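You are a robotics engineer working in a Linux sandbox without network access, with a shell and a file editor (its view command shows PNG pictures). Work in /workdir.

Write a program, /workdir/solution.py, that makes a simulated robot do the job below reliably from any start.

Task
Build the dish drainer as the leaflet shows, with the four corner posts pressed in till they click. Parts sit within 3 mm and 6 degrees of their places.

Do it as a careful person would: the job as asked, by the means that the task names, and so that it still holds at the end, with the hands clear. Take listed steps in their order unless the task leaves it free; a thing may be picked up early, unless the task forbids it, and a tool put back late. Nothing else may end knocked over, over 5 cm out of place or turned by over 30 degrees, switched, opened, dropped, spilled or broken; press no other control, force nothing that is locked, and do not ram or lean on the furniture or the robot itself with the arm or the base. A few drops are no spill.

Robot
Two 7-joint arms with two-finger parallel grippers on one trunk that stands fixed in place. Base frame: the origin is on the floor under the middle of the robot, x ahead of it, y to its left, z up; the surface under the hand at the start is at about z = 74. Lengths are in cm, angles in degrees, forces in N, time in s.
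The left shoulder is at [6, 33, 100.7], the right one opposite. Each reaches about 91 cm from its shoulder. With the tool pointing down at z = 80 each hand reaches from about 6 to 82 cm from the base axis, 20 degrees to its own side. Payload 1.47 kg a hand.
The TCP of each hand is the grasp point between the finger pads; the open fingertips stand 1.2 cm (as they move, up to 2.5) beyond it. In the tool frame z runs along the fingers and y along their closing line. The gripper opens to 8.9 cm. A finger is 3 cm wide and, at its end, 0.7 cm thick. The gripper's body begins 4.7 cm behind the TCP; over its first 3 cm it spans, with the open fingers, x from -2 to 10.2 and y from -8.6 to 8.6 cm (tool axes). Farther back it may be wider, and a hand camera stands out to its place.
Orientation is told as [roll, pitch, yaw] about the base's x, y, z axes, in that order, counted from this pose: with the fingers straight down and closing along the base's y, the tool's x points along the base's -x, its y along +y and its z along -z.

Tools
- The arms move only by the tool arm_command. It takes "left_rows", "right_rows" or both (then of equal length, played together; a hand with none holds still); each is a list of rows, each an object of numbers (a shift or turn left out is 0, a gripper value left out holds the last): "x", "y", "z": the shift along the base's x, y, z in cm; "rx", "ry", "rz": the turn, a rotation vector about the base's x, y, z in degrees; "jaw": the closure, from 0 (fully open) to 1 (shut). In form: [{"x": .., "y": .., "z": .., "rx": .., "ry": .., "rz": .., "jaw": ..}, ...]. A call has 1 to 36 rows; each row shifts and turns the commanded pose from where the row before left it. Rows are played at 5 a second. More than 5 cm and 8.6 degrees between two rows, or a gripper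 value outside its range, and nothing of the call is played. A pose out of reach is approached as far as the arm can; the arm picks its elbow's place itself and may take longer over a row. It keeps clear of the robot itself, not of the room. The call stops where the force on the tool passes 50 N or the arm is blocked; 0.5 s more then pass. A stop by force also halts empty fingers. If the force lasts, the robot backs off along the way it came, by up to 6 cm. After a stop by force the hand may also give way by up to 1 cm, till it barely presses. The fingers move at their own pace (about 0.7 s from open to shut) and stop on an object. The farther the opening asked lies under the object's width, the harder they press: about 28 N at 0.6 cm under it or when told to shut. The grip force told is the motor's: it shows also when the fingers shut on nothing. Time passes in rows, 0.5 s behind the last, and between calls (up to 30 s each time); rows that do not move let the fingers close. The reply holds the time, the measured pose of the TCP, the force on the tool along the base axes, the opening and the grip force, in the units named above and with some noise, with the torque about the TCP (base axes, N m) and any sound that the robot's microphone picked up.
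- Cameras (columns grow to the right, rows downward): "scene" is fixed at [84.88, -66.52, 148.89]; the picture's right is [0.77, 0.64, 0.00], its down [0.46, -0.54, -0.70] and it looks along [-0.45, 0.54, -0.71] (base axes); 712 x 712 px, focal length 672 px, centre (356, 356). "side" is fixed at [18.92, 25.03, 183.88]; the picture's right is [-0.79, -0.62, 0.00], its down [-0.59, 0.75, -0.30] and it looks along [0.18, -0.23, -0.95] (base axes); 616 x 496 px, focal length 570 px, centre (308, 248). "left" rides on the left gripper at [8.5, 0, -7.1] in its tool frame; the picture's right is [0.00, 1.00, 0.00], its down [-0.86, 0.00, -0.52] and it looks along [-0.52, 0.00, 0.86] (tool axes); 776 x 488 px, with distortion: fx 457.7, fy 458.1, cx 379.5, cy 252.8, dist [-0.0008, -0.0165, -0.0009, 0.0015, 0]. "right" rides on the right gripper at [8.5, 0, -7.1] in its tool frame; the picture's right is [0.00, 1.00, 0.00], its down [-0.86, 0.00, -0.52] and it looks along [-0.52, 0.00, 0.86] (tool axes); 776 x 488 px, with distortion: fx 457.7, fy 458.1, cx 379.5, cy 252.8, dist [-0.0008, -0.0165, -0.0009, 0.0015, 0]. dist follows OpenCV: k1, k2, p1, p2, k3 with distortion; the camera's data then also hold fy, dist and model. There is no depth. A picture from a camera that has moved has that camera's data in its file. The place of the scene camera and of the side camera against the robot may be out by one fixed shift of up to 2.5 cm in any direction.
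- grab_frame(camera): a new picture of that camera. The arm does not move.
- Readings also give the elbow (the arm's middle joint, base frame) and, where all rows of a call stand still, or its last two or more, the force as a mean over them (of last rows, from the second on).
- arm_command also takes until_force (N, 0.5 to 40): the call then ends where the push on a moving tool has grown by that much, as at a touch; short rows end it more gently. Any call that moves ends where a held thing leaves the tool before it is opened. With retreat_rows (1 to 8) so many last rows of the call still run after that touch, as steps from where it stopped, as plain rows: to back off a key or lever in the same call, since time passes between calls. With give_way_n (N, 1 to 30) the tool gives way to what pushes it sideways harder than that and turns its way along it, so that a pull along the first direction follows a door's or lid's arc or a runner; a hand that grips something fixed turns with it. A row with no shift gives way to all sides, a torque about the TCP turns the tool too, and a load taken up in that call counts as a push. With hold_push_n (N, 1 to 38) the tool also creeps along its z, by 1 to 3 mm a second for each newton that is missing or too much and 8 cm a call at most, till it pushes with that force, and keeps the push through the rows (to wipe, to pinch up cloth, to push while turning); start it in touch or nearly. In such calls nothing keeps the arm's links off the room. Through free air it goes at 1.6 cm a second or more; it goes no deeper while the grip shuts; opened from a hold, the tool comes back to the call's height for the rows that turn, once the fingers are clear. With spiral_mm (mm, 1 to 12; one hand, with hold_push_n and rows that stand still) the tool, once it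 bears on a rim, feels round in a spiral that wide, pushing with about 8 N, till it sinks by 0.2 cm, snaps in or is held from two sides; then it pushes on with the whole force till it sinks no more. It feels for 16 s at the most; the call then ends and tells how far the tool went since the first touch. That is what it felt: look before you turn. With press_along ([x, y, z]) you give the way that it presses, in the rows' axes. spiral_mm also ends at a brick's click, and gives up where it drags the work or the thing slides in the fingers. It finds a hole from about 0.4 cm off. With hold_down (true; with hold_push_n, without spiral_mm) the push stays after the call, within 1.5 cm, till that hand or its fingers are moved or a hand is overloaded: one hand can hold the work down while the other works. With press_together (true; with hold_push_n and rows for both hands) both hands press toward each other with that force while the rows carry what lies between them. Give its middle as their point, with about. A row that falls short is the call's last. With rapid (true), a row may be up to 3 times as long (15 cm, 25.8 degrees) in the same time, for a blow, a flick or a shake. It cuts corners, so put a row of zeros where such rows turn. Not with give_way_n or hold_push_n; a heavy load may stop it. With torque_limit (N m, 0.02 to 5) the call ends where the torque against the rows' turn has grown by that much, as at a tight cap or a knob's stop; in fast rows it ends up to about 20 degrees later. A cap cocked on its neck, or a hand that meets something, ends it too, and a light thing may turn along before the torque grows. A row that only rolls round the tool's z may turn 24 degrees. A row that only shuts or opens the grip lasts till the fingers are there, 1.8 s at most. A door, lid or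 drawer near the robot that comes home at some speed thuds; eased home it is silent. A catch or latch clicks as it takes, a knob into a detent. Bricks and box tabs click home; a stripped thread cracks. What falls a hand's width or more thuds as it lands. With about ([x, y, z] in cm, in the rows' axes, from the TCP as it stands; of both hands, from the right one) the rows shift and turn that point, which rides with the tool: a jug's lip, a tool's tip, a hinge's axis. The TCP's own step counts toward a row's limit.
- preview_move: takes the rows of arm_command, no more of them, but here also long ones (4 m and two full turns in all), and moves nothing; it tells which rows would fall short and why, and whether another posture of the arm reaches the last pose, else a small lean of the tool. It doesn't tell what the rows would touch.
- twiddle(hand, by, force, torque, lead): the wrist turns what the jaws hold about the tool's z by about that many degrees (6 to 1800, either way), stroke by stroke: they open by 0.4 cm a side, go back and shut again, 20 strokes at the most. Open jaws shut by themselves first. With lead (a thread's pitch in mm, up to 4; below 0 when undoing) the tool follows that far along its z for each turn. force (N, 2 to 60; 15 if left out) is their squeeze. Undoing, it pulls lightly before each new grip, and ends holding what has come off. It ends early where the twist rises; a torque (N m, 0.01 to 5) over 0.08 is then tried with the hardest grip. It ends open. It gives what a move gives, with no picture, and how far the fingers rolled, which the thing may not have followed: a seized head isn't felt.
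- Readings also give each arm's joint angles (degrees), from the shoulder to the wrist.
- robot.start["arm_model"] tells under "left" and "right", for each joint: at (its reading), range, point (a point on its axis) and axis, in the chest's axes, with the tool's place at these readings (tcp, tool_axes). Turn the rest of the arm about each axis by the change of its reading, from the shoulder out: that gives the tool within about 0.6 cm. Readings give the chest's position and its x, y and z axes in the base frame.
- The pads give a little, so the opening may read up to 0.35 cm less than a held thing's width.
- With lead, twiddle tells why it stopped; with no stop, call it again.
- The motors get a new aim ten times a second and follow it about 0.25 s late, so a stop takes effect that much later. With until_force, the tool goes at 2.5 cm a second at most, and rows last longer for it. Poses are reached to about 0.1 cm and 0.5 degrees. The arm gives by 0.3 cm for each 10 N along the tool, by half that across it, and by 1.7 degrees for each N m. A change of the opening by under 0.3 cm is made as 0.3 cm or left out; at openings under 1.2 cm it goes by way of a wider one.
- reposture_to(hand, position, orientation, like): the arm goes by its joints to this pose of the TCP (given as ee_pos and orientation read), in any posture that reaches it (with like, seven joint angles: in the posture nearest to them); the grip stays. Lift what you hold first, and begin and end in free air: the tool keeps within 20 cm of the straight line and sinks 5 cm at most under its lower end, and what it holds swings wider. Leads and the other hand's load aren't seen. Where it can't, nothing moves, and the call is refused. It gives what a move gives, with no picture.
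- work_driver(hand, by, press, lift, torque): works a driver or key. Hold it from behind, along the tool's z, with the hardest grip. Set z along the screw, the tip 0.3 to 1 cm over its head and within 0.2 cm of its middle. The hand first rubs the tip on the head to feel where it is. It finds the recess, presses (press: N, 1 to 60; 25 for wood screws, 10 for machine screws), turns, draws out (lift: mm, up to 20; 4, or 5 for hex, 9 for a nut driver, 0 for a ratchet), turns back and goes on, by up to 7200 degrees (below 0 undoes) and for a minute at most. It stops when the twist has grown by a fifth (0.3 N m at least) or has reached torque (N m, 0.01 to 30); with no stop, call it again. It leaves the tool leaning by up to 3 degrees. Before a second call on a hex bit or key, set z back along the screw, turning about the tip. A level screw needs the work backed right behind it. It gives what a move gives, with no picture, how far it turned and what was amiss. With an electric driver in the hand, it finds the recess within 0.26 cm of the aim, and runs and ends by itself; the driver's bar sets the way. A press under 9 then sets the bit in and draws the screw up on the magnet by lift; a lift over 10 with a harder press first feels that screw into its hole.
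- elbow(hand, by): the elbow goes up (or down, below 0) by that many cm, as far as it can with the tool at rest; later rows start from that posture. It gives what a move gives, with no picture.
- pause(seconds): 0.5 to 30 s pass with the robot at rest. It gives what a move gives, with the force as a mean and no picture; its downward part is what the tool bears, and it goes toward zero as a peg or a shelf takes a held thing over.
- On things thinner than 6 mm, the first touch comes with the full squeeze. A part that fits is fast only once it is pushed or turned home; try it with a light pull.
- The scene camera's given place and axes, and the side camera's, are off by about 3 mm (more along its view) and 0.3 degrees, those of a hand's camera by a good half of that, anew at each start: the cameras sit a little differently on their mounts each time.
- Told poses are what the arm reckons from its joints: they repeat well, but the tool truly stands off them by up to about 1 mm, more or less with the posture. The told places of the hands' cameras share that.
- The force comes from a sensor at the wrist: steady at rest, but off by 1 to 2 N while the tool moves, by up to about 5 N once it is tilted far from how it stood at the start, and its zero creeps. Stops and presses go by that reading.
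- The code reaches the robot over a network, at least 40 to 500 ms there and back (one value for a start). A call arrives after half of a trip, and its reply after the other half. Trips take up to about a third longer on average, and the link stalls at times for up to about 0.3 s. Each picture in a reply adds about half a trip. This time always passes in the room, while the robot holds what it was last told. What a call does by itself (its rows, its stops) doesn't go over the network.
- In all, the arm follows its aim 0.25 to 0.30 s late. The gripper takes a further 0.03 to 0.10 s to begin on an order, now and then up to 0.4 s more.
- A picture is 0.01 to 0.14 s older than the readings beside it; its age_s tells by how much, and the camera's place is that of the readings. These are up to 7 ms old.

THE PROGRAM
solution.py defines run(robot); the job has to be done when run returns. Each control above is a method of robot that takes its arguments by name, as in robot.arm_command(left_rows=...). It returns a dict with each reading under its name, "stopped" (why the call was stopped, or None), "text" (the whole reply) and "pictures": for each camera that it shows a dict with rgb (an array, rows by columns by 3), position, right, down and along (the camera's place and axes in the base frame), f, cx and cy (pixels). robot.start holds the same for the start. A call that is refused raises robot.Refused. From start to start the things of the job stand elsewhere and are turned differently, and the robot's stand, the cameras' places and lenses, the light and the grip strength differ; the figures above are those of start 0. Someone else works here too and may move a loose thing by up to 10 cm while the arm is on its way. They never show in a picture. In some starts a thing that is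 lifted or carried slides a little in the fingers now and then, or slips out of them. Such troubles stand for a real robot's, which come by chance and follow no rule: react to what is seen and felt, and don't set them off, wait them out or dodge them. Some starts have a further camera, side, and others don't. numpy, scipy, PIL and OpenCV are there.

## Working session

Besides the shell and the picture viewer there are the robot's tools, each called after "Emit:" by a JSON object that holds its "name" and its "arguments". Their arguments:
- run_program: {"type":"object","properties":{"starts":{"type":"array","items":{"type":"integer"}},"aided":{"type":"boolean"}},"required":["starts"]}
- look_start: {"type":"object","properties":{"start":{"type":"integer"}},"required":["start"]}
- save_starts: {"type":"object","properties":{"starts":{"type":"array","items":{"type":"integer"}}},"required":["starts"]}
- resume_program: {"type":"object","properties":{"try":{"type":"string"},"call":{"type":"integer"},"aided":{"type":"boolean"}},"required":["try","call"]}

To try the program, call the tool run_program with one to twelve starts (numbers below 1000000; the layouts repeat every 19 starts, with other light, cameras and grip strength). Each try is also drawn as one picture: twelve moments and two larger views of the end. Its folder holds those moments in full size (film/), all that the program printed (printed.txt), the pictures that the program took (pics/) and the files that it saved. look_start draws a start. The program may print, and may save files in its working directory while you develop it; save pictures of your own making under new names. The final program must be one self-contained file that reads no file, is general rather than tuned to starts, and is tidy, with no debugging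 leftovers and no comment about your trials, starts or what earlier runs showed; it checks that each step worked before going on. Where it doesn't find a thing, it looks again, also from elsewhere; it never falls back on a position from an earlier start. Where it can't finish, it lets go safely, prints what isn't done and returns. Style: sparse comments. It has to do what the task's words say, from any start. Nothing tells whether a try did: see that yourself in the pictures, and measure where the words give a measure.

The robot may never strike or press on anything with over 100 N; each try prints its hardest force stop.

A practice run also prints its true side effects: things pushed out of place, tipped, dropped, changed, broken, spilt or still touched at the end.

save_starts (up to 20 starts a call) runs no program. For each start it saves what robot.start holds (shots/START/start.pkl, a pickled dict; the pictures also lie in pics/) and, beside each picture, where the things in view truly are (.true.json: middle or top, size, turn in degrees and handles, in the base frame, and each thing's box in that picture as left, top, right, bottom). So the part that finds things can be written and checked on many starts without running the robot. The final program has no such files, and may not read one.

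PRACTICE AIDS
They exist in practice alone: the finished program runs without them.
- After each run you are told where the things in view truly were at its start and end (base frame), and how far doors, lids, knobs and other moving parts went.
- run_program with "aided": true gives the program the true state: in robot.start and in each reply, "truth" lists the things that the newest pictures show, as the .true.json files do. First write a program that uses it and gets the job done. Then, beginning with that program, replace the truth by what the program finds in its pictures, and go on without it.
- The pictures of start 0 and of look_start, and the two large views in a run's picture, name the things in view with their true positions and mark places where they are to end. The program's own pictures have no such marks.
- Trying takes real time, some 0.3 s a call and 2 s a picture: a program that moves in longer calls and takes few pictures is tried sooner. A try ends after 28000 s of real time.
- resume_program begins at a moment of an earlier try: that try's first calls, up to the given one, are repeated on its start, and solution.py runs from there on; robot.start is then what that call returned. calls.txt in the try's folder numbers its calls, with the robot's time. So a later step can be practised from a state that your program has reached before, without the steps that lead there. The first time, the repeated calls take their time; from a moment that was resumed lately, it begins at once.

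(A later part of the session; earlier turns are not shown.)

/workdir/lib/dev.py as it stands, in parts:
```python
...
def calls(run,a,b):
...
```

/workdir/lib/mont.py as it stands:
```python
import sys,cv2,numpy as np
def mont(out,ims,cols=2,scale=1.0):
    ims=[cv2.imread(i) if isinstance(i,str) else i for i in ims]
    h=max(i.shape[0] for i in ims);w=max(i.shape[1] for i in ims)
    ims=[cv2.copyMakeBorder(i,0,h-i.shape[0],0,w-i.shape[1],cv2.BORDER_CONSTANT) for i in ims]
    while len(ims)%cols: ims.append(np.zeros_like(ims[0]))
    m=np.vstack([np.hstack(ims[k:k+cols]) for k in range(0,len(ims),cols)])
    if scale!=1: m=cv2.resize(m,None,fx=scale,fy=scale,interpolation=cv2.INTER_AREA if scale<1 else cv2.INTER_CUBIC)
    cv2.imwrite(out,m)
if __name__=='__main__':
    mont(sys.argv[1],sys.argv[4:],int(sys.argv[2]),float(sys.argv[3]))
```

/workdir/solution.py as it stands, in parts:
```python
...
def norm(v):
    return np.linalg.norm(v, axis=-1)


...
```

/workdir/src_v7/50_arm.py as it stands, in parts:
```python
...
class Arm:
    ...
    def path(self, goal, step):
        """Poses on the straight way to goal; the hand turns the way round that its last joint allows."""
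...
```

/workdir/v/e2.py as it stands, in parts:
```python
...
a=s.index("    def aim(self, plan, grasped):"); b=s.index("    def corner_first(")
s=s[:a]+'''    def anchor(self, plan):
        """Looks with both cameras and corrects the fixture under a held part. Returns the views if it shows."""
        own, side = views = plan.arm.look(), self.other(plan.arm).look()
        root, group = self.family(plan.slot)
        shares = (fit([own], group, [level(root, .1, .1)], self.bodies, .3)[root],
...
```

Emit:
{"name": "run_program", "arguments": {"starts": [142,143,144,145,146,147,148,149,150,151,152,153]}}

```text
start 142: the program ran to its end; ended at 1019 s after 511 calls; force stops 0; side effects: none; picture: runs/031_start142/film.png
truly, at the start (base frame, cm): drainer base middle [65.3, -4.6, 75.2], turned -90.0 degrees; hoop runner middle [82.9, 29.7, 74.8], turned 88.0 degrees; hoop runner middle [51.6, 25.2, 75.8], turned -63.0 degrees; plate hoop middle [72.2, 35.9, 79.4], turned -89.0 degrees; plate hoop middle [72.3, 31.8, 79.4], turned -89.0 degrees; plate hoop middle [72.3, 27.7, 79.4], turned -89.0 degrees; plate hoop middle [72.4, 23.6, 79.4], turned -89.0 degrees; plate hoop middle [72.4, 19.5, 79.4], turned -89.0 degrees; plate hoop middle [72.5, 15.4, 79.4], turned -89.0 degrees; side rail middle [63.1, -48.6, 75.7], turned 2.0 degrees; side rail middle [63.0, -43.8, 75.7], turned 2.0 degrees; cup peg middle [52.0, -31.3, 78.6], turned -88.0 degrees; cup peg middle [59.0, -31.1, 78.6], turned -88.0 degrees; cup peg middle [66.0, -30.8, 78.6], turned -88.0 degrees; cup peg middle [73.0, -30.6, 78.6], turned -88.0 degrees; cutlery holder middle [76.1, -37.9, 79.2], turned -83.0 degrees
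truly, at the end (base frame, cm): drainer base middle [65.3, -4.7, 75.2], turned -90.0 degrees; hoop runner middle [69.4, -1.5, 75.5], turned 90.0 degrees; hoop runner middle [61.4, -1.5, 75.5], turned -90.0 degrees; plate hoop middle [65.4, -5.3, 78.9], turned -90.0 degrees; plate hoop middle [65.3, 2.2, 78.9], turned -90.0 degrees; plate hoop middle [65.3, 4.8, 78.9], turned -90.0 degrees; plate hoop middle [65.3, -7.7, 78.9], turned -90.0 degrees; plate hoop middle [65.4, -2.7, 78.9], turned -90.0 degrees; plate hoop middle [65.3, -0.2, 78.9], turned -90.0 degrees; side rail middle [73.5, -4.7, 82.0], turned 89.0 degrees; side rail middle [57.1, -4.7, 82.0], turned -91.0 degrees; cup peg middle [57.2, -0.1, 84.7], turned 59.0 degrees; cup peg middle [57.1, -9.2, 84.7], turned 59.0 degrees; cup peg middle [73.5, -9.2, 84.7], turned -15.0 degrees; cup peg middle [73.6, -0.2, 84.7], turned -32.0 degrees; cutlery holder middle [65.3, -14.2, 78.9], turned -90.0 degrees
The drainer is built.

start 143: the program ran to its end; ended at 870 s after 480 calls; force stops 0; side effects: none; picture: runs/031_start143/film.png
truly, at the start (base frame, cm): drainer base middle [59.6, 11.1, 75.2], turned -94.0 degrees; hoop runner middle [63.3, 58.7, 74.8], turned -3.0 degrees; hoop runner middle [44.1, 45.8, 75.8], turned -110.0 degrees; plate hoop middle [65.0, 52.3, 79.4], turned -88.0 degrees; plate hoop middle [65.2, 48.2, 79.4], turned -88.0 degrees; plate hoop middle [65.3, 44.1, 79.4], turned -88.0 degrees; plate hoop middle [65.5, 40.0, 79.4], turned -88.0 degrees; plate hoop middle [65.7, 35.9, 79.4], turned -88.0 degrees; plate hoop middle [65.8, 31.8, 79.4], turned -88.0 degrees; side rail middle [58.0, -32.9, 75.7], turned -5.0 degrees; side rail middle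 [58.5, -28.1, 75.7], turned -5.0 degrees; cup peg middle [49.3, -14.3, 78.6], turned -95.0 degrees; cup peg middle [56.2, -14.9, 78.6], turned -95.0 degrees; cup peg middle [63.2, -15.6, 78.6], turned -95.0 degrees; cup peg middle [70.2, -16.3, 78.6], turned -95.0 degrees; cutlery holder middle [65.1, -22.3, 79.2], turned -95.0 degrees
truly, at the end (base frame, cm): drainer base middle [59.6, 11.0, 75.2], turned -94.0 degrees; hoop runner middle [63.9, 13.9, 75.5], turned -94.0 degrees; hoop runner middle [55.9, 14.5, 75.5], turned 86.0 degrees; plate hoop middle [59.3, 8.0, 78.9], turned -94.0 degrees; plate hoop middle [59.6, 10.4, 78.9], turned -94.0 degrees; plate hoop middle [59.8, 13.0, 78.9], turned -94.0 degrees; plate hoop middle [59.9, 15.4, 78.9], turned -94.0 degrees; plate hoop middle [60.1, 17.9, 78.9], turned -94.0 degrees; plate hoop middle [60.3, 20.4, 78.9], turned -94.0 degrees; side rail middle [67.8, 10.4, 82.0], turned 86.0 degrees; side rail middle [51.4, 11.6, 82.0], turned 86.0 degrees; cup peg middle [68.1, 14.9, 84.7], turned -64.0 degrees; cup peg middle [67.5, 5.9, 84.7], turned -79.0 degrees; cup peg middle [51.8, 16.1, 84.7], turned 28.0 degrees; cup peg middle [51.1, 7.2, 84.7], turned 41.0 degrees; cutlery holder middle [58.9, 1.7, 78.9], turned -94.0 degrees
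The drainer is built.

start 144: the program ran to its end; ended at 1255 s after 623 calls; force stops 0; side effects: none; picture: runs/031_start144/film.png
truly, at the start (base frame, cm): drainer base middle [52.9, 6.6, 75.2], turned -95.0 degrees; hoop runner middle [42.5, 38.9, 75.8], turned -111.0 degrees; hoop runner middle [33.2, 39.2, 75.5], turned -92.0 degrees; plate hoop middle [55.8, 49.3, 79.4], turned -84.0 degrees; plate hoop middle [56.2, 45.2, 79.4], turned -84.0 degrees; plate hoop middle [56.7, 41.1, 79.4], turned -84.0 degrees; plate hoop middle [57.1, 37.1, 79.4], turned -84.0 degrees; plate hoop middle [57.6, 33.0, 79.4], turned -84.0 degrees; plate hoop middle [58.0, 28.9, 79.4], turned -84.0 degrees; side rail middle [50.1, -36.6, 75.7], turned -1.0 degrees; side rail middle [50.2, -31.8, 75.7], turned -1.0 degrees; cup peg middle [39.8, -18.8, 78.6], turned -91.0 degrees; cup peg middle [46.8, -18.8, 78.6], turned -91.0 degrees; cup peg middle [53.8, -18.9, 78.6], turned -91.0 degrees; cup peg middle [60.8, -19.0, 78.6], turned -91.0 degrees; cutlery holder middle [51.5, -45.2, 78.2], turned 126.0 degrees
truly, at the end (base frame, cm): drainer base middle [52.8, 6.3, 75.2], turned -95.0 degrees; hoop runner middle [49.0, 9.8, 75.5], turned 85.0 degrees; hoop runner middle [57.0, 9.1, 75.5], turned 85.0 degrees; plate hoop middle [52.5, 3.3, 78.9], turned -95.0 degrees; plate hoop middle [52.6, 5.7, 78.9], turned -95.0 degrees; plate hoop middle [53.0, 8.2, 78.9], turned -95.0 degrees; plate hoop middle [53.1, 10.7, 78.9], turned -95.0 degrees; plate hoop middle [53.4, 13.2, 78.9], turned -95.0 degrees; plate hoop middle [53.6, 15.7, 78.9], turned -95.0 degrees; side rail middle [61.0, 5.6, 82.0], turned 85.0 degrees; side rail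 middle [44.6, 7.1, 82.0], turned 85.0 degrees; cup peg middle [61.4, 10.1, 84.7], turned -50.0 degrees; cup peg middle [45.1, 11.5, 84.7], turned 40.0 degrees; cup peg middle [44.3, 2.6, 84.7], turned 40.0 degrees; cup peg middle [60.6, 1.2, 84.7], turned 40.0 degrees; cutlery holder middle [52.0, -3.0, 78.9], turned 85.0 degrees
The drainer is built.

start 145: the program ran to its end; ended at 1034 s after 471 calls; force stops 0; side effects: none; picture: runs/031_start145/film.png
truly, at the start (base frame, cm): drainer base middle [66.9, 9.5, 75.2], turned -96.0 degrees; hoop runner middle [58.3, 48.6, 75.8], turned -112.0 degrees; hoop runner middle [46.4, 30.0, 74.8], turned -85.0 degrees; plate hoop middle [73.2, 49.8, 79.4], turned -93.0 degrees; plate hoop middle [73.0, 45.7, 79.4], turned -93.0 degrees; plate hoop middle [72.8, 41.6, 79.4], turned -93.0 degrees; plate hoop middle [72.6, 37.5, 79.4], turned -93.0 degrees; plate hoop middle [72.4, 33.4, 79.4], turned -93.0 degrees; plate hoop middle [72.2, 29.3, 79.4], turned -93.0 degrees; side rail middle [63.5, -37.4, 75.7], turned 0.0 degrees; side rail middle [63.5, -32.6, 75.7], turned 0.0 degrees; cup peg middle [53.0, -19.7, 78.6], turned -90.0 degrees; cup peg middle [60.0, -19.7, 78.6], turned -90.0 degrees; cup peg middle [67.0, -19.7, 78.6], turned -90.0 degrees; cup peg middle [74.0, -19.7, 78.6], turned -90.0 degrees; cutlery holder middle [68.9, -44.1, 78.2], turned -177.0 degrees
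truly, at the end (base frame, cm): drainer base middle [66.9, 9.4, 75.2], turned -96.0 degrees; hoop runner middle [63.3, 13.0, 75.5], turned 84.0 degrees; hoop runner middle [71.2, 12.1, 75.5], turned -96.0 degrees; plate hoop middle [66.6, 6.4, 78.9], turned -96.0 degrees; plate hoop middle [66.9, 8.9, 78.9], turned -96.0 degrees; plate hoop middle [67.1, 11.3, 78.9], turned -96.0 degrees; plate hoop middle [67.4, 13.8, 78.9], turned -96.0 degrees; plate hoop middle [67.6, 16.3, 78.9], turned -96.0 degrees; plate hoop middle [67.9, 18.8, 78.9], turned -96.0 degrees; side rail middle [75.1, 8.6, 82.0], turned 84.0 degrees; side rail middle [58.8, 10.3, 82.0], turned 84.0 degrees; cup peg middle [75.6, 13.0, 84.7], turned -21.0 degrees; cup peg middle [74.6, 4.1, 84.7], turned -65.0 degrees; cup peg middle [58.3, 5.8, 84.7], turned 39.0 degrees; cup peg middle [59.3, 14.7, 84.7], turned -6.0 degrees; cutlery holder middle [65.8, 0.0, 78.9], turned -96.0 degrees
The drainer is built.

start 146: the program ran to its end; ended at 926 s after 479 calls; force stops 0; side effects: none; picture: runs/031_start146/film.png
truly, at the start (base frame, cm): drainer base middle [58.3, 10.2, 75.2], turned -89.0 degrees; hoop runner middle [51.4, 51.7, 75.8], turned -100.0 degrees; hoop runner middle [37.6, 37.1, 75.8], turned 57.0 degrees; plate hoop middle [60.2, 50.7, 79.4], turned -96.0 degrees; plate hoop middle [59.8, 46.6, 79.4], turned -96.0 degrees; plate hoop middle [59.4, 42.5, 79.4], turned -96.0 degrees; plate hoop middle [59.0, 38.5, 79.4], turned -96.0 degrees; plate hoop middle [58.6, 34.4, 79.4], turned -96.0 degrees; plate hoop middle [58.2, 30.3, 79.4], turned -96.0 degrees; side rail middle [54.9, -31.8, 75.7], turned 0.0 degrees; side rail middle [54.9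, -27.0, 75.7], turned 0.0 degrees; cup peg middle [44.5, -14.1, 78.6], turned -90.0 degrees; cup peg middle [51.5, -14.1, 78.6], turned -90.0 degrees; cup peg middle [58.5, -14.1, 78.6], turned -90.0 degrees; cup peg middle [65.5, -14.1, 78.6], turned -90.0 degrees; cutlery holder middle [62.5, -20.9, 79.2], turned 104.0 degrees
truly, at the end (base frame, cm): drainer base middle [58.1, 10.1, 75.2], turned -89.0 degrees; hoop runner middle [54.0, 13.3, 75.5], turned 91.0 degrees; hoop runner middle [62.0, 13.4, 75.5], turned -89.0 degrees; plate hoop middle [58.2, 7.0, 78.9], turned -89.0 degrees; plate hoop middle [58.1, 9.6, 78.9], turned -89.0 degrees; plate hoop middle [58.1, 12.1, 78.9], turned -89.0 degrees; plate hoop middle [58.0, 14.6, 78.9], turned -89.0 degrees; plate hoop middle [57.9, 17.1, 78.9], turned -89.0 degrees; plate hoop middle [57.9, 19.5, 78.9], turned -89.0 degrees; side rail middle [66.3, 10.2, 82.0], turned 91.0 degrees; side rail middle [49.9, 9.9, 82.0], turned 91.0 degrees; cup peg middle [66.4, 5.7, 84.7], turned -59.0 degrees; cup peg middle [66.3, 14.7, 84.7], turned -59.0 degrees; cup peg middle [50.0, 5.5, 84.7], turned 46.0 degrees; cup peg middle [49.8, 14.5, 84.7], turned 46.0 degrees; cutlery holder middle [58.3, 0.6, 78.9], turned 91.0 degrees
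The drainer is built.

start 147: the program ran to its end; ended at 1042 s after 609 calls; force stops 0; side effects: none; picture: runs/031_start147/film.png
truly, at the start (base frame, cm): drainer base middle [47.2, 4.7, 75.2], turned -85.0 degrees; hoop runner middle [26.6, 14.6, 75.3], turned -91.0 degrees; hoop runner middle [27.0, 39.1, 75.8], turned -125.0 degrees; plate hoop middle [48.9, 44.9, 79.4], turned -91.0 degrees; plate hoop middle [48.9, 40.8, 79.4], turned -91.0 degrees; plate hoop middle [48.8, 36.7, 79.4], turned -91.0 degrees; plate hoop middle [48.8, 32.6, 79.4], turned -91.0 degrees; plate hoop middle [48.7, 28.5, 79.4], turned -91.0 degrees; plate hoop middle [48.7, 24.4, 79.4], turned -91.0 degrees; side rail middle [44.6, -38.3, 75.7], turned 2.0 degrees; side rail middle [44.4, -33.5, 75.7], turned 2.0 degrees; cup peg middle [33.6, -20.9, 78.6], turned -88.0 degrees; cup peg middle [40.6, -20.7, 78.6], turned -88.0 degrees; cup peg middle [47.6, -20.5, 78.6], turned -88.0 degrees; cup peg middle [54.6, -20.3, 78.6], turned -88.0 degrees; cutlery holder middle [50.3, -26.9, 79.2], turned -88.0 degrees
truly, at the end (base frame, cm): drainer base middle [47.1, 4.7, 75.2], turned -86.0 degrees; hoop runner middle [50.9, 8.2, 75.5], turned -86.0 degrees; hoop runner middle [42.9, 7.6, 75.5], turned 94.0 degrees; plate hoop middle [47.3, 1.7, 78.9], turned -85.0 degrees; plate hoop middle [47.2, 4.2, 78.9], turned -85.0 degrees; plate hoop middle [47.0, 6.6, 78.9], turned -86.0 degrees; plate hoop middle [46.7, 9.2, 78.9], turned -85.0 degrees; plate hoop middle [46.6, 11.7, 78.9], turned -86.0 degrees; plate hoop middle [46.3, 14.2, 78.9], turned -86.0 degrees; side rail middle [55.3, 5.4, 82.0], turned 94.0 degrees; side rail middle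 [38.9, 4.1, 82.0], turned 94.0 degrees; cup peg middle [38.6, 8.7, 84.7], turned -70.0 degrees; cup peg middle [39.3, -0.3, 84.7], turned 49.0 degrees; cup peg middle [55.0, 9.9, 84.7], turned 49.0 degrees; cup peg middle [55.7, 1.0, 84.7], turned 33.0 degrees; cutlery holder middle [47.8, -4.7, 78.9], turned -86.0 degrees
The drainer is built.

start 148: the program ran to its end; ended at 945 s after 462 calls; force stops 0; side effects: none; picture: runs/031_start148/film.png
truly, at the start (base frame, cm): drainer base middle [62.5, 11.5, 75.2], turned -89.0 degrees; hoop runner middle [65.2, 60.9, 74.8], turned -29.0 degrees; hoop runner middle [41.2, 24.9, 75.5], turned 93.0 degrees; plate hoop middle [63.2, 50.8, 79.4], turned -91.0 degrees; plate hoop middle [63.1, 46.7, 79.4], turned -91.0 degrees; plate hoop middle [63.1, 42.6, 79.4], turned -91.0 degrees; plate hoop middle [63.0, 38.5, 79.4], turned -91.0 degrees; plate hoop middle [62.9, 34.4, 79.4], turned -91.0 degrees; plate hoop middle [62.8, 30.3, 79.4], turned -91.0 degrees; side rail middle [58.5, -32.4, 75.7], turned 0.0 degrees; side rail middle [58.5, -27.6, 75.7], turned 0.0 degrees; cup peg middle [48.0, -14.7, 78.6], turned -90.0 degrees; cup peg middle [55.0, -14.7, 78.6], turned -90.0 degrees; cup peg middle [62.0, -14.7, 78.6], turned -90.0 degrees; cup peg middle [69.0, -14.7, 78.6], turned -90.0 degrees; cutlery holder middle [76.0, -23.3, 78.2], turned -1.0 degrees
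truly, at the end (base frame, cm): drainer base middle [62.5, 11.4, 75.2], turned -90.0 degrees; hoop runner middle [58.5, 14.6, 75.5], turned -90.0 degrees; hoop runner middle [66.5, 14.7, 75.5], turned 90.0 degrees; plate hoop middle [62.5, 8.3, 78.9], turned -89.0 degrees; plate hoop middle [62.5, 10.9, 78.9], turned -89.0 degrees; plate hoop middle [62.5, 13.3, 78.9], turned -89.0 degrees; plate hoop middle [62.5, 15.8, 78.9], turned -89.0 degrees; plate hoop middle [62.4, 18.4, 78.9], turned -90.0 degrees; plate hoop middle [62.4, 20.8, 78.9], turned -90.0 degrees; side rail middle [70.7, 11.4, 82.0], turned 90.0 degrees; side rail middle [54.3, 11.4, 82.0], turned 90.0 degrees; cup peg middle [54.3, 15.9, 84.7], turned -60.0 degrees; cup peg middle [70.7, 15.9, 84.7], turned -59.0 degrees; cup peg middle [70.8, 6.9, 84.7], turned -105.0 degrees; cup peg middle [54.3, 6.9, 84.7], turned 45.0 degrees; cutlery holder middle [62.5, 2.1, 78.9], turned -90.0 degrees
The drainer is built.

start 149: the program ran to its end; ended at 1140 s after 637 calls; force stops 0; side effects: none; picture: runs/031_start149/film.png
truly, at the start (base frame, cm): drainer base middle [44.8, -9.2, 75.2], turned -89.0 degrees; hoop runner middle [48.8, 37.6, 75.0], turned 1.0 degrees; hoop runner middle [24.5, 28.2, 75.0], turned 84.0 degrees; plate hoop middle [49.6, 31.8, 79.4], turned -95.0 degrees; plate hoop middle [49.3, 27.7, 79.4], turned -95.0 degrees; plate hoop middle [49.0, 23.6, 79.4], turned -95.0 degrees; plate hoop middle [48.6, 19.5, 79.4], turned -95.0 degrees; plate hoop middle [48.3, 15.4, 79.4], turned -95.0 degrees; plate hoop middle [48.0, 11.3, 79.4], turned -95.0 degrees; side rail middle [43.5, -52.4, 75.7], turned 0.0 degrees; side rail middle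 [43.5, -47.6, 75.7], turned 0.0 degrees; cup peg middle [33.0, -34.7, 78.6], turned -90.0 degrees; cup peg middle [40.0, -34.7, 78.6], turned -90.0 degrees; cup peg middle [47.0, -34.7, 78.6], turned -90.0 degrees; cup peg middle [54.0, -34.7, 78.6], turned -90.0 degrees; cutlery holder middle [41.2, -58.1, 78.2], turned 102.0 degrees
truly, at the end (base frame, cm): drainer base middle [44.8, -9.2, 75.2], turned -89.0 degrees; hoop runner middle [40.8, -6.1, 75.5], turned 91.0 degrees; hoop runner middle [48.8, -6.0, 75.5], turned 91.0 degrees; plate hoop middle [44.9, -12.3, 78.9], turned -89.0 degrees; plate hoop middle [44.9, -9.8, 78.9], turned -89.0 degrees; plate hoop middle [44.7, -7.3, 78.9], turned -89.0 degrees; plate hoop middle [44.8, -4.8, 78.9], turned -89.0 degrees; plate hoop middle [44.7, -2.3, 78.9], turned -89.0 degrees; plate hoop middle [44.6, 0.2, 78.9], turned -89.0 degrees; side rail middle [53.0, -9.1, 82.0], turned 91.0 degrees; side rail middle [36.6, -9.3, 82.0], turned 91.0 degrees; cup peg middle [36.6, -4.8, 84.7], turned -119.0 degrees; cup peg middle [36.7, -13.8, 84.7], turned 61.0 degrees; cup peg middle [53.0, -4.6, 84.7], turned 60.0 degrees; cup peg middle [53.2, -13.5, 84.7], turned 61.0 degrees; cutlery holder middle [45.0, -18.7, 78.9], turned 91.0 degrees
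The drainer is built.

start 150: the program ran to its end; ended at 951 s after 534 calls; force stops 0; side effects: none; picture: runs/031_start150/film.png
truly, at the start (base frame, cm): drainer base middle [54.8, -9.4, 75.2], turned -92.0 degrees; hoop runner middle [47.7, 23.9, 75.8], turned -84.0 degrees; hoop runner middle [41.2, 25.9, 75.8], turned -103.0 degrees; plate hoop middle [58.1, 35.3, 79.4], turned -84.0 degrees; plate hoop middle [58.5, 31.2, 79.4], turned -84.0 degrees; plate hoop middle [59.0, 27.2, 79.4], turned -84.0 degrees; plate hoop middle [59.4, 23.1, 79.4], turned -84.0 degrees; plate hoop middle [59.8, 19.0, 79.4], turned -84.0 degrees; plate hoop middle [60.3, 14.9, 79.4], turned -84.0 degrees; side rail middle [53.8, -52.1, 75.7], turned -1.0 degrees; side rail middle [53.9, -47.3, 75.7], turned -1.0 degrees; cup peg middle [43.6, -34.2, 78.6], turned -91.0 degrees; cup peg middle [50.6, -34.4, 78.6], turned -91.0 degrees; cup peg middle [57.6, -34.5, 78.6], turned -91.0 degrees; cup peg middle [64.6, -34.6, 78.6], turned -91.0 degrees; cutlery holder middle [60.0, -41.0, 79.2], turned -91.0 degrees
truly, at the end (base frame, cm): drainer base middle [54.7, -9.5, 75.2], turned -92.0 degrees; hoop runner middle [50.9, -6.2, 75.5], turned -92.0 degrees; hoop runner middle [58.8, -6.4, 75.5], turned 88.0 degrees; plate hoop middle [54.7, -12.5, 78.9], turned -92.0 degrees; plate hoop middle [54.8, -10.0, 78.9], turned -92.0 degrees; plate hoop middle [54.9, -7.5, 78.9], turned -92.0 degrees; plate hoop middle [54.9, -5.0, 78.9], turned -92.0 degrees; plate hoop middle [54.9, -2.6, 78.9], turned -92.0 degrees; plate hoop middle [55.0, 0.0, 78.9], turned -92.0 degrees; side rail middle [63.0, -9.7, 82.0], turned 88.0 degrees; side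 rail middle [46.6, -9.2, 82.0], turned 88.0 degrees; cup peg middle [46.7, -4.7, 84.7], turned 56.0 degrees; cup peg middle [46.4, -13.7, 84.7], turned 58.0 degrees; cup peg middle [63.2, -5.2, 84.7], turned 58.0 degrees; cup peg middle [62.9, -14.3, 84.7], turned 58.0 degrees; cutlery holder middle [54.4, -18.9, 78.9], turned -92.0 degrees
The drainer is built.

start 151: the program ran to its end; ended at 904 s after 480 calls; force stops 0; side effects: none; picture: runs/031_start151/film.png
truly, at the start (base frame, cm): drainer base middle [61.9, 11.0, 75.2], turned -90.0 degrees; hoop runner middle [55.3, 36.5, 75.8], turned -76.0 degrees; hoop runner middle [44.2, 29.4, 75.8], turned 124.0 degrees; plate hoop middle [64.8, 53.2, 79.4], turned -86.0 degrees; plate hoop middle [65.1, 49.1, 79.4], turned -86.0 degrees; plate hoop middle [65.3, 45.0, 79.4], turned -86.0 degrees; plate hoop middle [65.6, 40.9, 79.4], turned -86.0 degrees; plate hoop middle [65.9, 36.8, 79.4], turned -86.0 degrees; plate hoop middle [66.2, 32.7, 79.4], turned -86.0 degrees; side rail middle [60.3, -34.0, 75.7], turned 5.0 degrees; side rail middle [59.9, -29.2, 75.7], turned 5.0 degrees; cup peg middle [48.4, -17.2, 78.6], turned -85.0 degrees; cup peg middle [55.4, -16.6, 78.6], turned -85.0 degrees; cup peg middle [62.3, -16.0, 78.6], turned -85.0 degrees; cup peg middle [69.3, -15.5, 78.6], turned -85.0 degrees; cutlery holder middle [65.4, -22.3, 79.2], turned -85.0 degrees
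truly, at the end (base frame, cm): drainer base middle [61.8, 10.7, 75.2], turned -90.0 degrees; hoop runner middle [57.9, 13.9, 75.5], turned -90.0 degrees; hoop runner middle [65.9, 13.9, 75.5], turned 90.0 degrees; plate hoop middle [61.9, 7.6, 78.9], turned -90.0 degrees; plate hoop middle [61.9, 10.2, 78.9], turned -90.0 degrees; plate hoop middle [61.8, 12.7, 78.9], turned -90.0 degrees; plate hoop middle [61.9, 15.2, 78.9], turned -90.0 degrees; plate hoop middle [61.9, 17.7, 78.9], turned -90.0 degrees; plate hoop middle [61.9, 20.2, 78.9], turned -90.0 degrees; side rail middle [70.1, 10.7, 82.0], turned 90.0 degrees; side rail middle [53.7, 10.8, 82.0], turned 90.0 degrees; cup peg middle [70.1, 15.2, 84.7], turned -45.0 degrees; cup peg middle [70.1, 6.2, 84.7], turned -45.0 degrees; cup peg middle [53.7, 6.3, 84.7], turned 45.0 degrees; cup peg middle [53.7, 15.2, 84.7], turned 45.0 degrees; cutlery holder middle [61.8, 1.4, 78.9], turned -90.0 degrees
The drainer is built.

start 152: the program ran to its end; ended at 820 s after 467 calls; force stops 0; side effects: none; picture: runs/031_start152/film.png
truly, at the start (base frame, cm): drainer base middle [49.5, -2.0, 75.2], turned -91.0 degrees; hoop runner middle [53.4, 44.5, 75.4], turned -157.0 degrees; hoop runner middle [39.9, 25.9, 75.8], turned -117.0 degrees; plate hoop middle [55.4, 38.2, 79.4], turned -91.0 degrees; plate hoop middle [55.3, 34.1, 79.4], turned -91.0 degrees; plate hoop middle [55.3, 30.0, 79.4], turned -91.0 degrees; plate hoop middle [55.2, 25.9, 79.4], turned -91.0 degrees; plate hoop middle [55.1, 21.8, 79.4], turned -91.0 degrees; plate hoop middle [55.0, 17.7, 79.4], turned -91.0 degrees; side rail middle [48.1, -47.0, 75.7], turned -2.0 degrees; side rail middle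 [48.3, -42.2, 75.7], turned -2.0 degrees; cup peg middle [38.1, -29.0, 78.6], turned -92.0 degrees; cup peg middle [45.1, -29.2, 78.6], turned -92.0 degrees; cup peg middle [52.1, -29.4, 78.6], turned -92.0 degrees; cup peg middle [59.1, -29.6, 78.6], turned -92.0 degrees; cutlery holder middle [54.4, -36.0, 79.2], turned -92.0 degrees
truly, at the end (base frame, cm): drainer base middle [49.4, -2.1, 75.2], turned -91.0 degrees; hoop runner middle [53.5, 1.1, 75.5], turned 89.0 degrees; hoop runner middle [45.5, 1.2, 75.5], turned 89.0 degrees; plate hoop middle [49.4, -5.2, 78.9], turned -91.0 degrees; plate hoop middle [49.4, -2.6, 78.9], turned -91.0 degrees; plate hoop middle [49.5, -0.1, 78.9], turned -91.0 degrees; plate hoop middle [49.6, 2.4, 78.9], turned -91.0 degrees; plate hoop middle [49.6, 4.8, 78.9], turned -91.0 degrees; plate hoop middle [49.6, 7.3, 78.9], turned -91.0 degrees; side rail middle [57.7, -2.3, 82.0], turned 89.0 degrees; side rail middle [41.2, -1.9, 82.0], turned 89.0 degrees; cup peg middle [41.4, 2.6, 84.7], turned 59.0 degrees; cup peg middle [41.2, -6.4, 84.7], turned 57.0 degrees; cup peg middle [57.8, 2.2, 84.7], turned 57.0 degrees; cup peg middle [57.6, -6.7, 84.7], turned 59.0 degrees; cutlery holder middle [49.3, -11.5, 78.9], turned -91.0 degrees
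The drainer is built.

start 153: the program ran to its end; ended at 947 s after 513 calls; force stops 0; side effects: none; picture: runs/031_start153/film.png
truly, at the start (base frame, cm): drainer base middle [49.9, 1.3, 75.2], turned -87.0 degrees; hoop runner middle [53.1, 50.2, 75.3], turned -48.0 degrees; hoop runner middle [38.6, 38.1, 75.8], turned -114.0 degrees; plate hoop middle [56.8, 41.2, 79.4], turned -97.0 degrees; plate hoop middle [56.3, 37.1, 79.4], turned -97.0 degrees; plate hoop middle [55.8, 33.0, 79.4], turned -97.0 degrees; plate hoop middle [55.3, 29.0, 79.4], turned -97.0 degrees; plate hoop middle [54.8, 24.9, 79.4], turned -97.0 degrees; plate hoop middle [54.4, 20.8, 79.4], turned -97.0 degrees; side rail middle [48.5, -42.4, 75.7], turned 0.0 degrees; side rail middle [48.5, -37.6, 75.7], turned 0.0 degrees; cup peg middle [38.0, -24.7, 78.6], turned -90.0 degrees; cup peg middle [45.0, -24.7, 78.6], turned -90.0 degrees; cup peg middle [52.0, -24.7, 78.6], turned -90.0 degrees; cup peg middle [59.0, -24.7, 78.6], turned -90.0 degrees; cutlery holder middle [49.5, -50.8, 78.2], turned -158.0 degrees
truly, at the end (base frame, cm): drainer base middle [49.8, 1.2, 75.2], turned -88.0 degrees; hoop runner middle [53.7, 4.5, 75.5], turned -88.0 degrees; hoop runner middle [45.7, 4.2, 75.5], turned 92.0 degrees; plate hoop middle [50.0, -1.8, 78.9], turned -88.0 degrees; plate hoop middle [49.9, 0.7, 78.9], turned -88.0 degrees; plate hoop middle [49.8, 3.2, 78.9], turned -88.0 degrees; plate hoop middle [49.7, 5.6, 78.9], turned -88.0 degrees; plate hoop middle [49.6, 8.1, 78.9], turned -87.0 degrees; plate hoop middle [49.5, 10.6, 78.9], turned -88.0 degrees; side rail middle [58.0, 1.5, 82.0], turned 92.0 degrees; side rail middle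 [41.6, 0.9, 82.0], turned 92.0 degrees; cup peg middle [41.5, 5.4, 84.7], turned 47.0 degrees; cup peg middle [41.8, -3.6, 84.7], turned 47.0 degrees; cup peg middle [57.9, 6.1, 84.7], turned 47.0 degrees; cup peg middle [58.2, -3.0, 84.7], turned 62.0 degrees; cutlery holder middle [50.2, -8.2, 78.9], turned -88.0 degrees
The drainer is built.
```

```bash
cd /workdir && ls runs/031_start142 runs/031_start142/film | head -40; cat runs/031_start14[24]/printed.txt; python - <<'EOF'
import cv2,glob
print([cv2.imread(f).shape for f in sorted(glob.glob('runs/031_start142/film/*.png'))[-3:]], cv2.imread('runs/031_start142/film.png').shape)
EOF
```

```text
runs/031_start142:
calls.txt
film
film.png
pics
printed.txt
solution.py

runs/031_start142/film:
00_0s.png
01_38s.png
02_69s.png
03_136s.png
04_190s.png
05_265s.png
06_329s.png
07_449s.png
08_623s.png
09_821s.png
10_913s.png
11_1019s.png
The drainer is built.
The drainer is built.
[(400, 640, 3), (400, 640, 3), (400, 640, 3)] (1000, 1280, 3)
```

View /workdir/runs/031_start144/film.png

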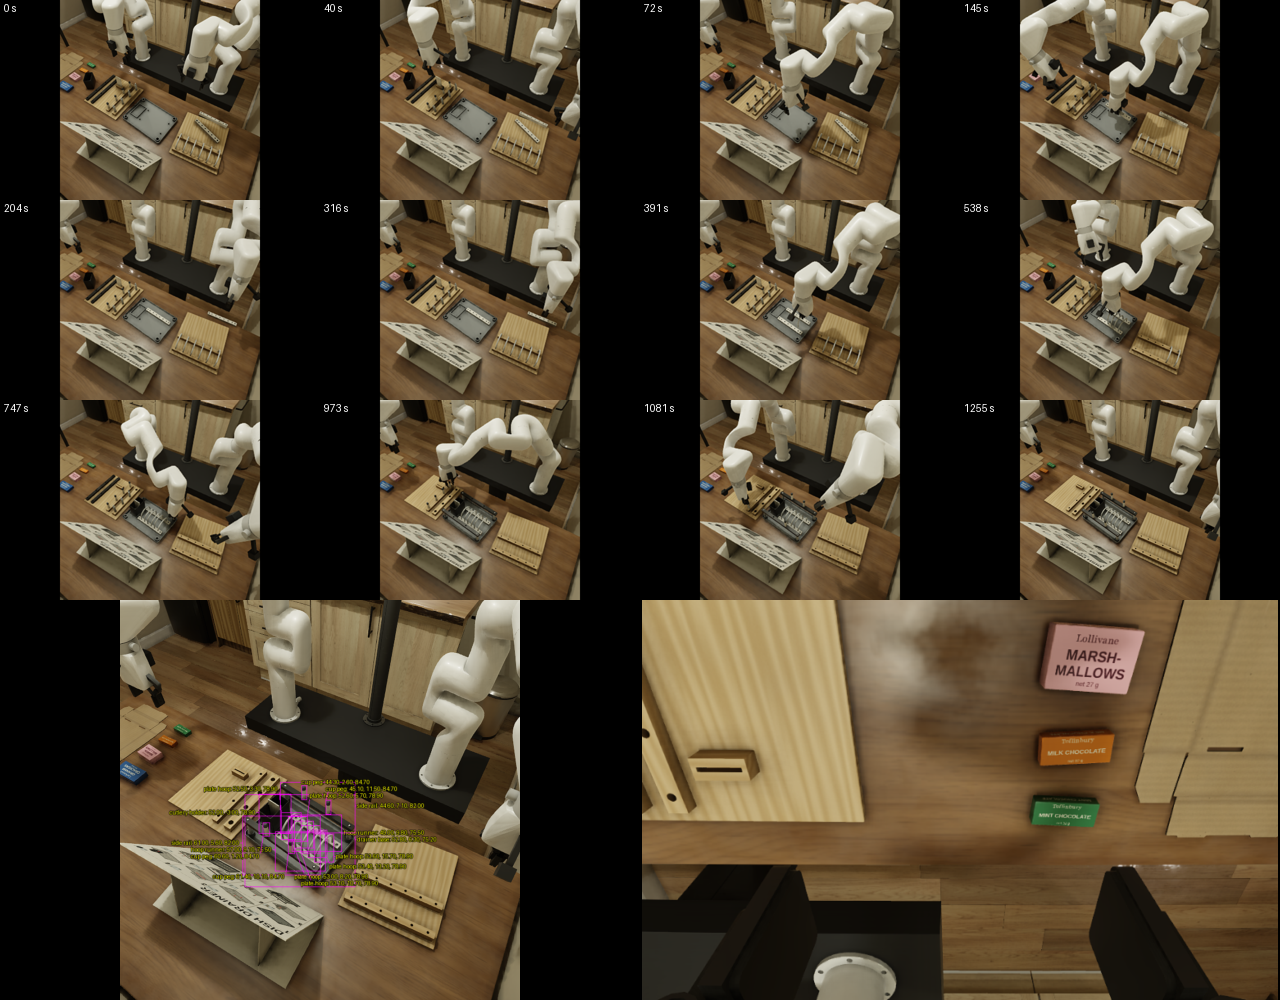

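```bash
cd /workdir && python - <<'EOF'
import sys,glob,cv2; sys.path.insert(0,'lib')
from mont import mont
ims=[]
for d in sorted(glob.glob('runs/031_start*')):
    fs=sorted(glob.glob(d+'/pics/*.png'),key=lambda f:int(f.split('/')[-1].split('_')[0]))
    im=cv2.imread(fs[-2]); cv2.putText(im,d[-3:],(5,35),0,1.2,(0,255,255),2); ims.append(im)
mont('v/a.png',ims,3,.66)
EOF
cat runs/031_start*/calls.txt | awk '{$1="";$2="";print}' | sort | uniq -c | sort -rn | head -12
```

```text
   4296   s arm_command
   1848   s grab_frame
    120   s elbow
      2   s reposture_to
```

View /workdir/v/a.png

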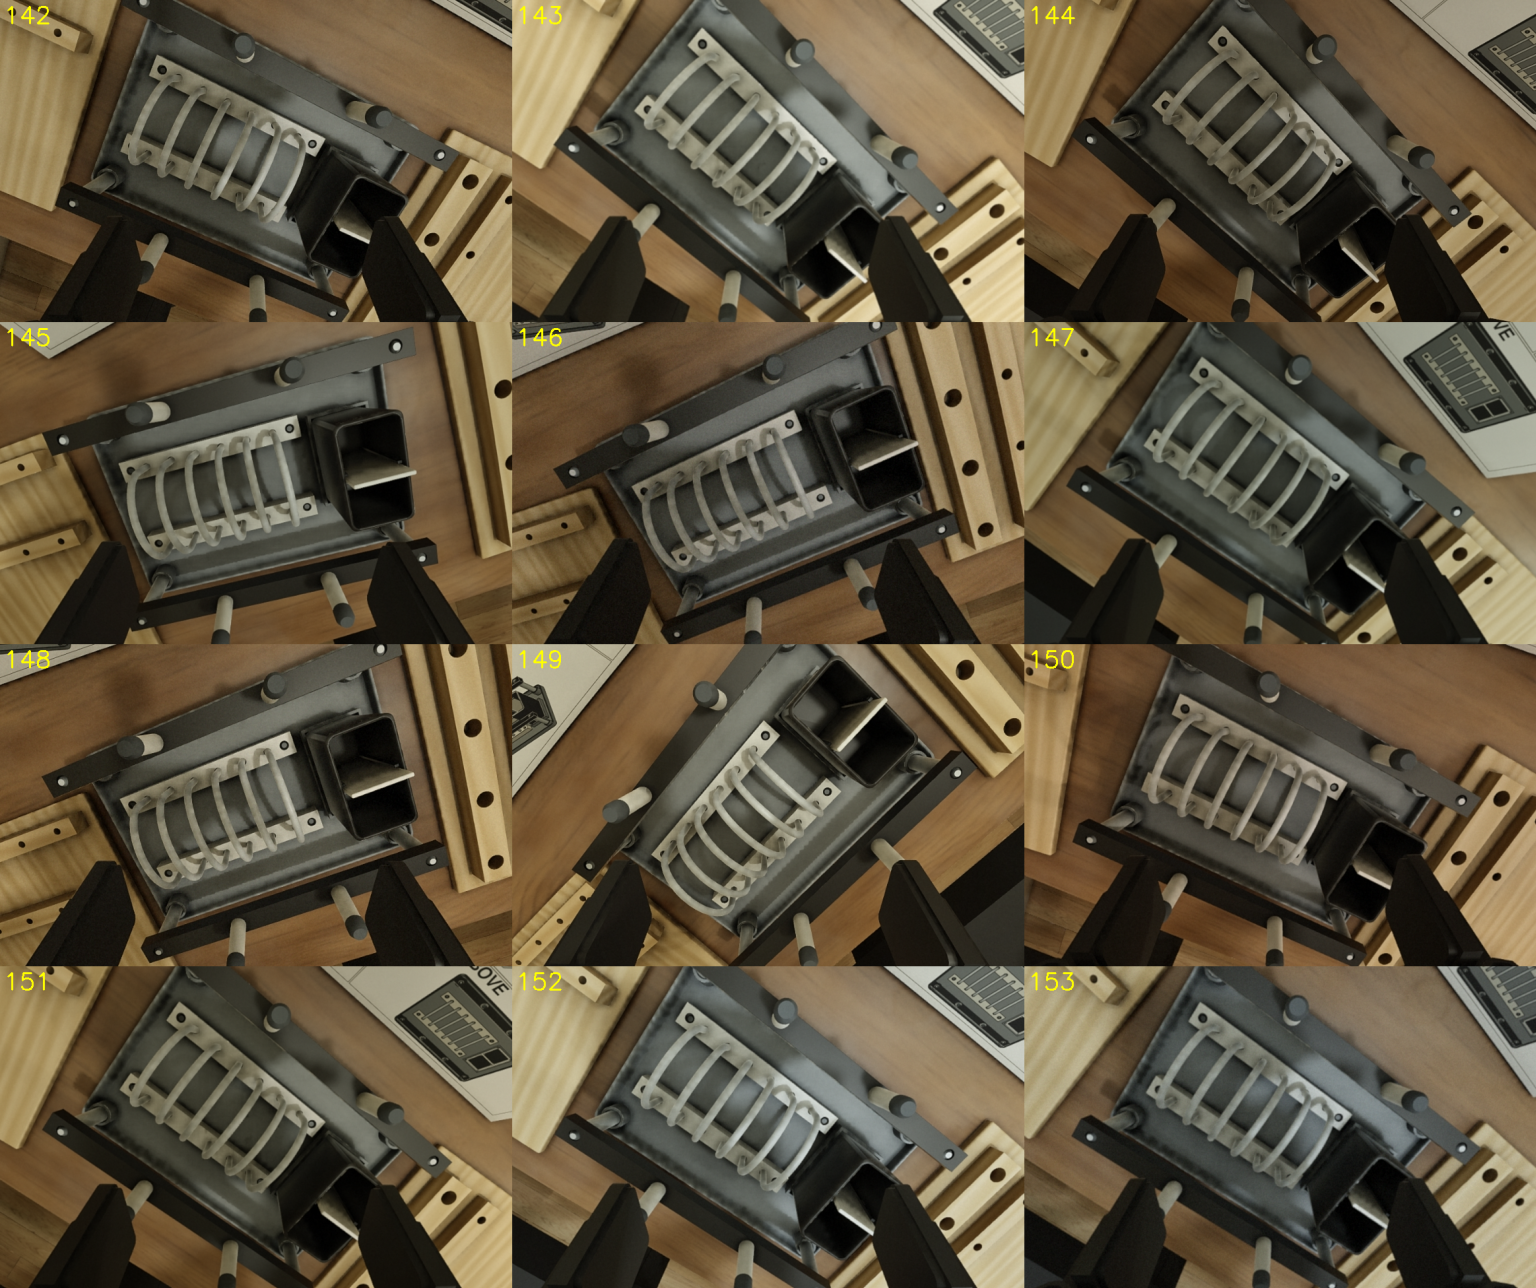

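```bash
cd /workdir && cat > t29.py <<'EOF'
import numpy as np
D={142:"65.3 -4.7;69.4 -1.5 61.4 -1.5;65.4 -5.3 65.3 2.2 65.3 4.8 65.3 -7.7 65.4 -2.7 65.3 -.2;73.5 -4.7 57.1 -4.7;57.2 -.1 57.1 -9.2 73.5 -9.2 73.6 -.2;65.3 -14.2;-90",
143:"59.6 11;63.9 13.9 55.9 14.5;59.3 8 59.6 10.4 59.8 13 59.9 15.4 60.1 17.9 60.3 20.4;67.8 10.4 51.4 11.6;68.1 14.9 67.5 5.9 51.8 16.1 51.1 7.2;58.9 1.7;-94",
144:"52.8 6.3;49 9.8 57 9.1;52.5 3.3 52.6 5.7 53 8.2 53.1 10.7 53.4 13.2 53.6 15.7;61 5.6 44.6 7.1;61.4 10.1 45.1 11.5 44.3 2.6 60.6 1.2;52 -3;-95",
145:"66.9 9.4;63.3 13 71.2 12.1;66.6 6.4 66.9 8.9 67.1 11.3 67.4 13.8 67.6 16.3 67.9 18.8;75.1 8.6 58.8 10.3;75.6 13 74.6 4.1 58.3 5.8 59.3 14.7;65.8 0;-96",
146:"58.1 10.1;54 13.3 62 13.4;58.2 7 58.1 9.6 58.1 12.1 58 14.6 57.9 17.1 57.9 19.5;66.3 10.2 49.9 9.9;66.4 5.7 66.3 14.7 50 5.5 49.8 14.5;58.3 .6;-89",
147:"47.1 4.7;50.9 8.2 42.9 7.6;47.3 1.7 47.2 4.2 47 6.6 46.7 9.2 46.6 11.7 46.3 14.2;55.3 5.4 38.9 4.1;38.6 8.7 39.3 -.3 55 9.9 55.7 1;47.8 -4.7;-86",
148:"62.5 11.4;58.5 14.6 66.5 14.7;62.5 8.3 62.5 10.9 62.5 13.3 62.5 15.8 62.4 18.4 62.4 20.8;70.7 11.4 54.3 11.4;54.3 15.9 70.7 15.9 70.8 6.9 54.3 6.9;62.5 2.1;-90",
149:"44.8 -9.2;40.8 -6.1 48.8 -6;44.9 -12.3 44.9 -9.8 44.7 -7.3 44.8 -4.8 44.7 -2.3 44.6 .2;53 -9.1 36.6 -9.3;36.6 -4.8 36.7 -13.8 53 -4.6 53.2 -13.5;45 -18.7;-89",
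150:"54.7 -9.5;50.9 -6.2 58.8 -6.4;54.7 -12.5 54.8 -10 54.9 -7.5 54.9 -5 54.9 -2.6 55 0;63 -9.7 46.6 -9.2;46.7 -4.7 46.4 -13.7 63.2 -5.2 62.9 -14.3;54.4 -18.9;-92",
151:"61.8 10.7;57.9 13.9 65.9 13.9;61.9 7.6 61.9 10.2 61.8 12.7 61.9 15.2 61.9 17.7 61.9 20.2;70.1 10.7 53.7 10.8;70.1 15.2 70.1 6.2 53.7 6.3 53.7 15.2;61.8 1.4;-90",
152:"49.4 -2.1;53.5 1.1 45.5 1.2;49.4 -5.2 49.4 -2.6 49.5 -.1 49.6 2.4 49.6 4.8 49.6 7.3;57.7 -2.3 41.2 -1.9;41.4 2.6 41.2 -6.4 57.8 2.2 57.6 -6.7;49.3 -11.5;-91",
153:"49.8 1.2;53.7 4.5 45.7 4.2;50 -1.8 49.9 .7 49.8 3.2 49.7 5.6 49.6 8.1 49.5 10.6;58 1.5 41.6 .9;41.5 5.4 41.8 -3.6 57.9 6.1 58.2 -3;50.2 -8.2;-88"}
import solution as S
N=[[(S.RUNNER_X,s*S.RUNNER_Y) for s in(-1,1)],[(S.RUNNER_X+x,0) for x in S.HOOP_HOLES],[(0,s*S.SOCKET_Y) for s in(-1,1)],[(x,s*S.SOCKET_Y) for s in(-1,1) for x in S.PEG_HOLES],[(S.FRAME_X,0)]]
for k,v in D.items():
    g=[np.array(x.split(),float) for x in v.split(';')]; a=np.radians(g[-1][0]); R=np.array([[np.cos(a),-np.sin(a)],[np.sin(a),np.cos(a)]])
    print(k,[round(10*max(np.linalg.norm(np.array(n)-p,axis=1).min() for p in (x.reshape(-1,2)-g[0])@R),1) for x,n in zip(g[1:6],N)].__repr__().replace('np.float64',''))
EOF
python t29.py; rm -rf __pycache__; python - <<'EOF'
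import sys,glob,cv2; sys.path.insert(0,'lib')
from mont import mont
d='runs/031_start144'; C=[l.split() for l in open(d+'/calls.txt')]; G=[(int(c[0]),float(c[1])) for c in C if c[3]=='grab_frame']
fs=sorted([f for f in glob.glob(d+'/pics/*.png') if not f.split('/')[-1].startswith('000')],key=lambda f:int(f.split('/')[-1].split('_')[0]))
print(len(G),len(fs)); sel=[(g,f) for g,f in zip(G,fs) if 100<g[1]<345]; print([g for g,f in sel])
ims=[]
for g,f in sel[:24]:
    im=cv2.imread(f); cv2.putText(im,'%d %ds'%g,(5,45),0,1.5,(0,255,255),3); ims.append(im)
mont('v/a.png',ims,5,.4)
EOF
```

```text
142 [(1.0), (1.1), (0.0), (1.4), (1.0)]
143 [(0.9), (1.0), (0.3), (1.2), (0.9)]
144 [(1.0), (1.6), (0.9), (1.0), (0.7)]
145 [(0.7), (0.7), (0.7), (0.9), (1.3)]
146 [(0.8), (0.9), (0.6), (0.9), (1.1)]
147 [(0.4), (1.6), (1.3), (2.4), (0.5)]
148 [(1.0), (1.1), (0.0), (1.0), (1.0)]
149 [(0.9), (1.0), (0.4), (1.3), (1.1)]
150 [(0.9), (1.4), (1.4), (1.7), (0.3)]
151 [(1.0), (1.1), (1.4), (1.4), (1.0)]
152 [(0.8), (1.3), (1.2), (1.3), (0.6)]
153 [(0.6), (1.1), (0.1), (1.3), (0.7)]
170 170
[(32, 122.8), (34, 126.7), (38, 132.2), (42, 144.8), (43, 145.3), (45, 147.9), (46, 148.4), (51, 156.4), (59, 170.8), (69, 183.2), (82, 200.6), (91, 211.8), (100, 223.2), (106, 253.0), (114, 263.0), (124, 275.8), (132, 308.6), (138, 315.8), (142, 321.6), (152, 341.3), (153, 341.8), (155, 344.9)]
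```

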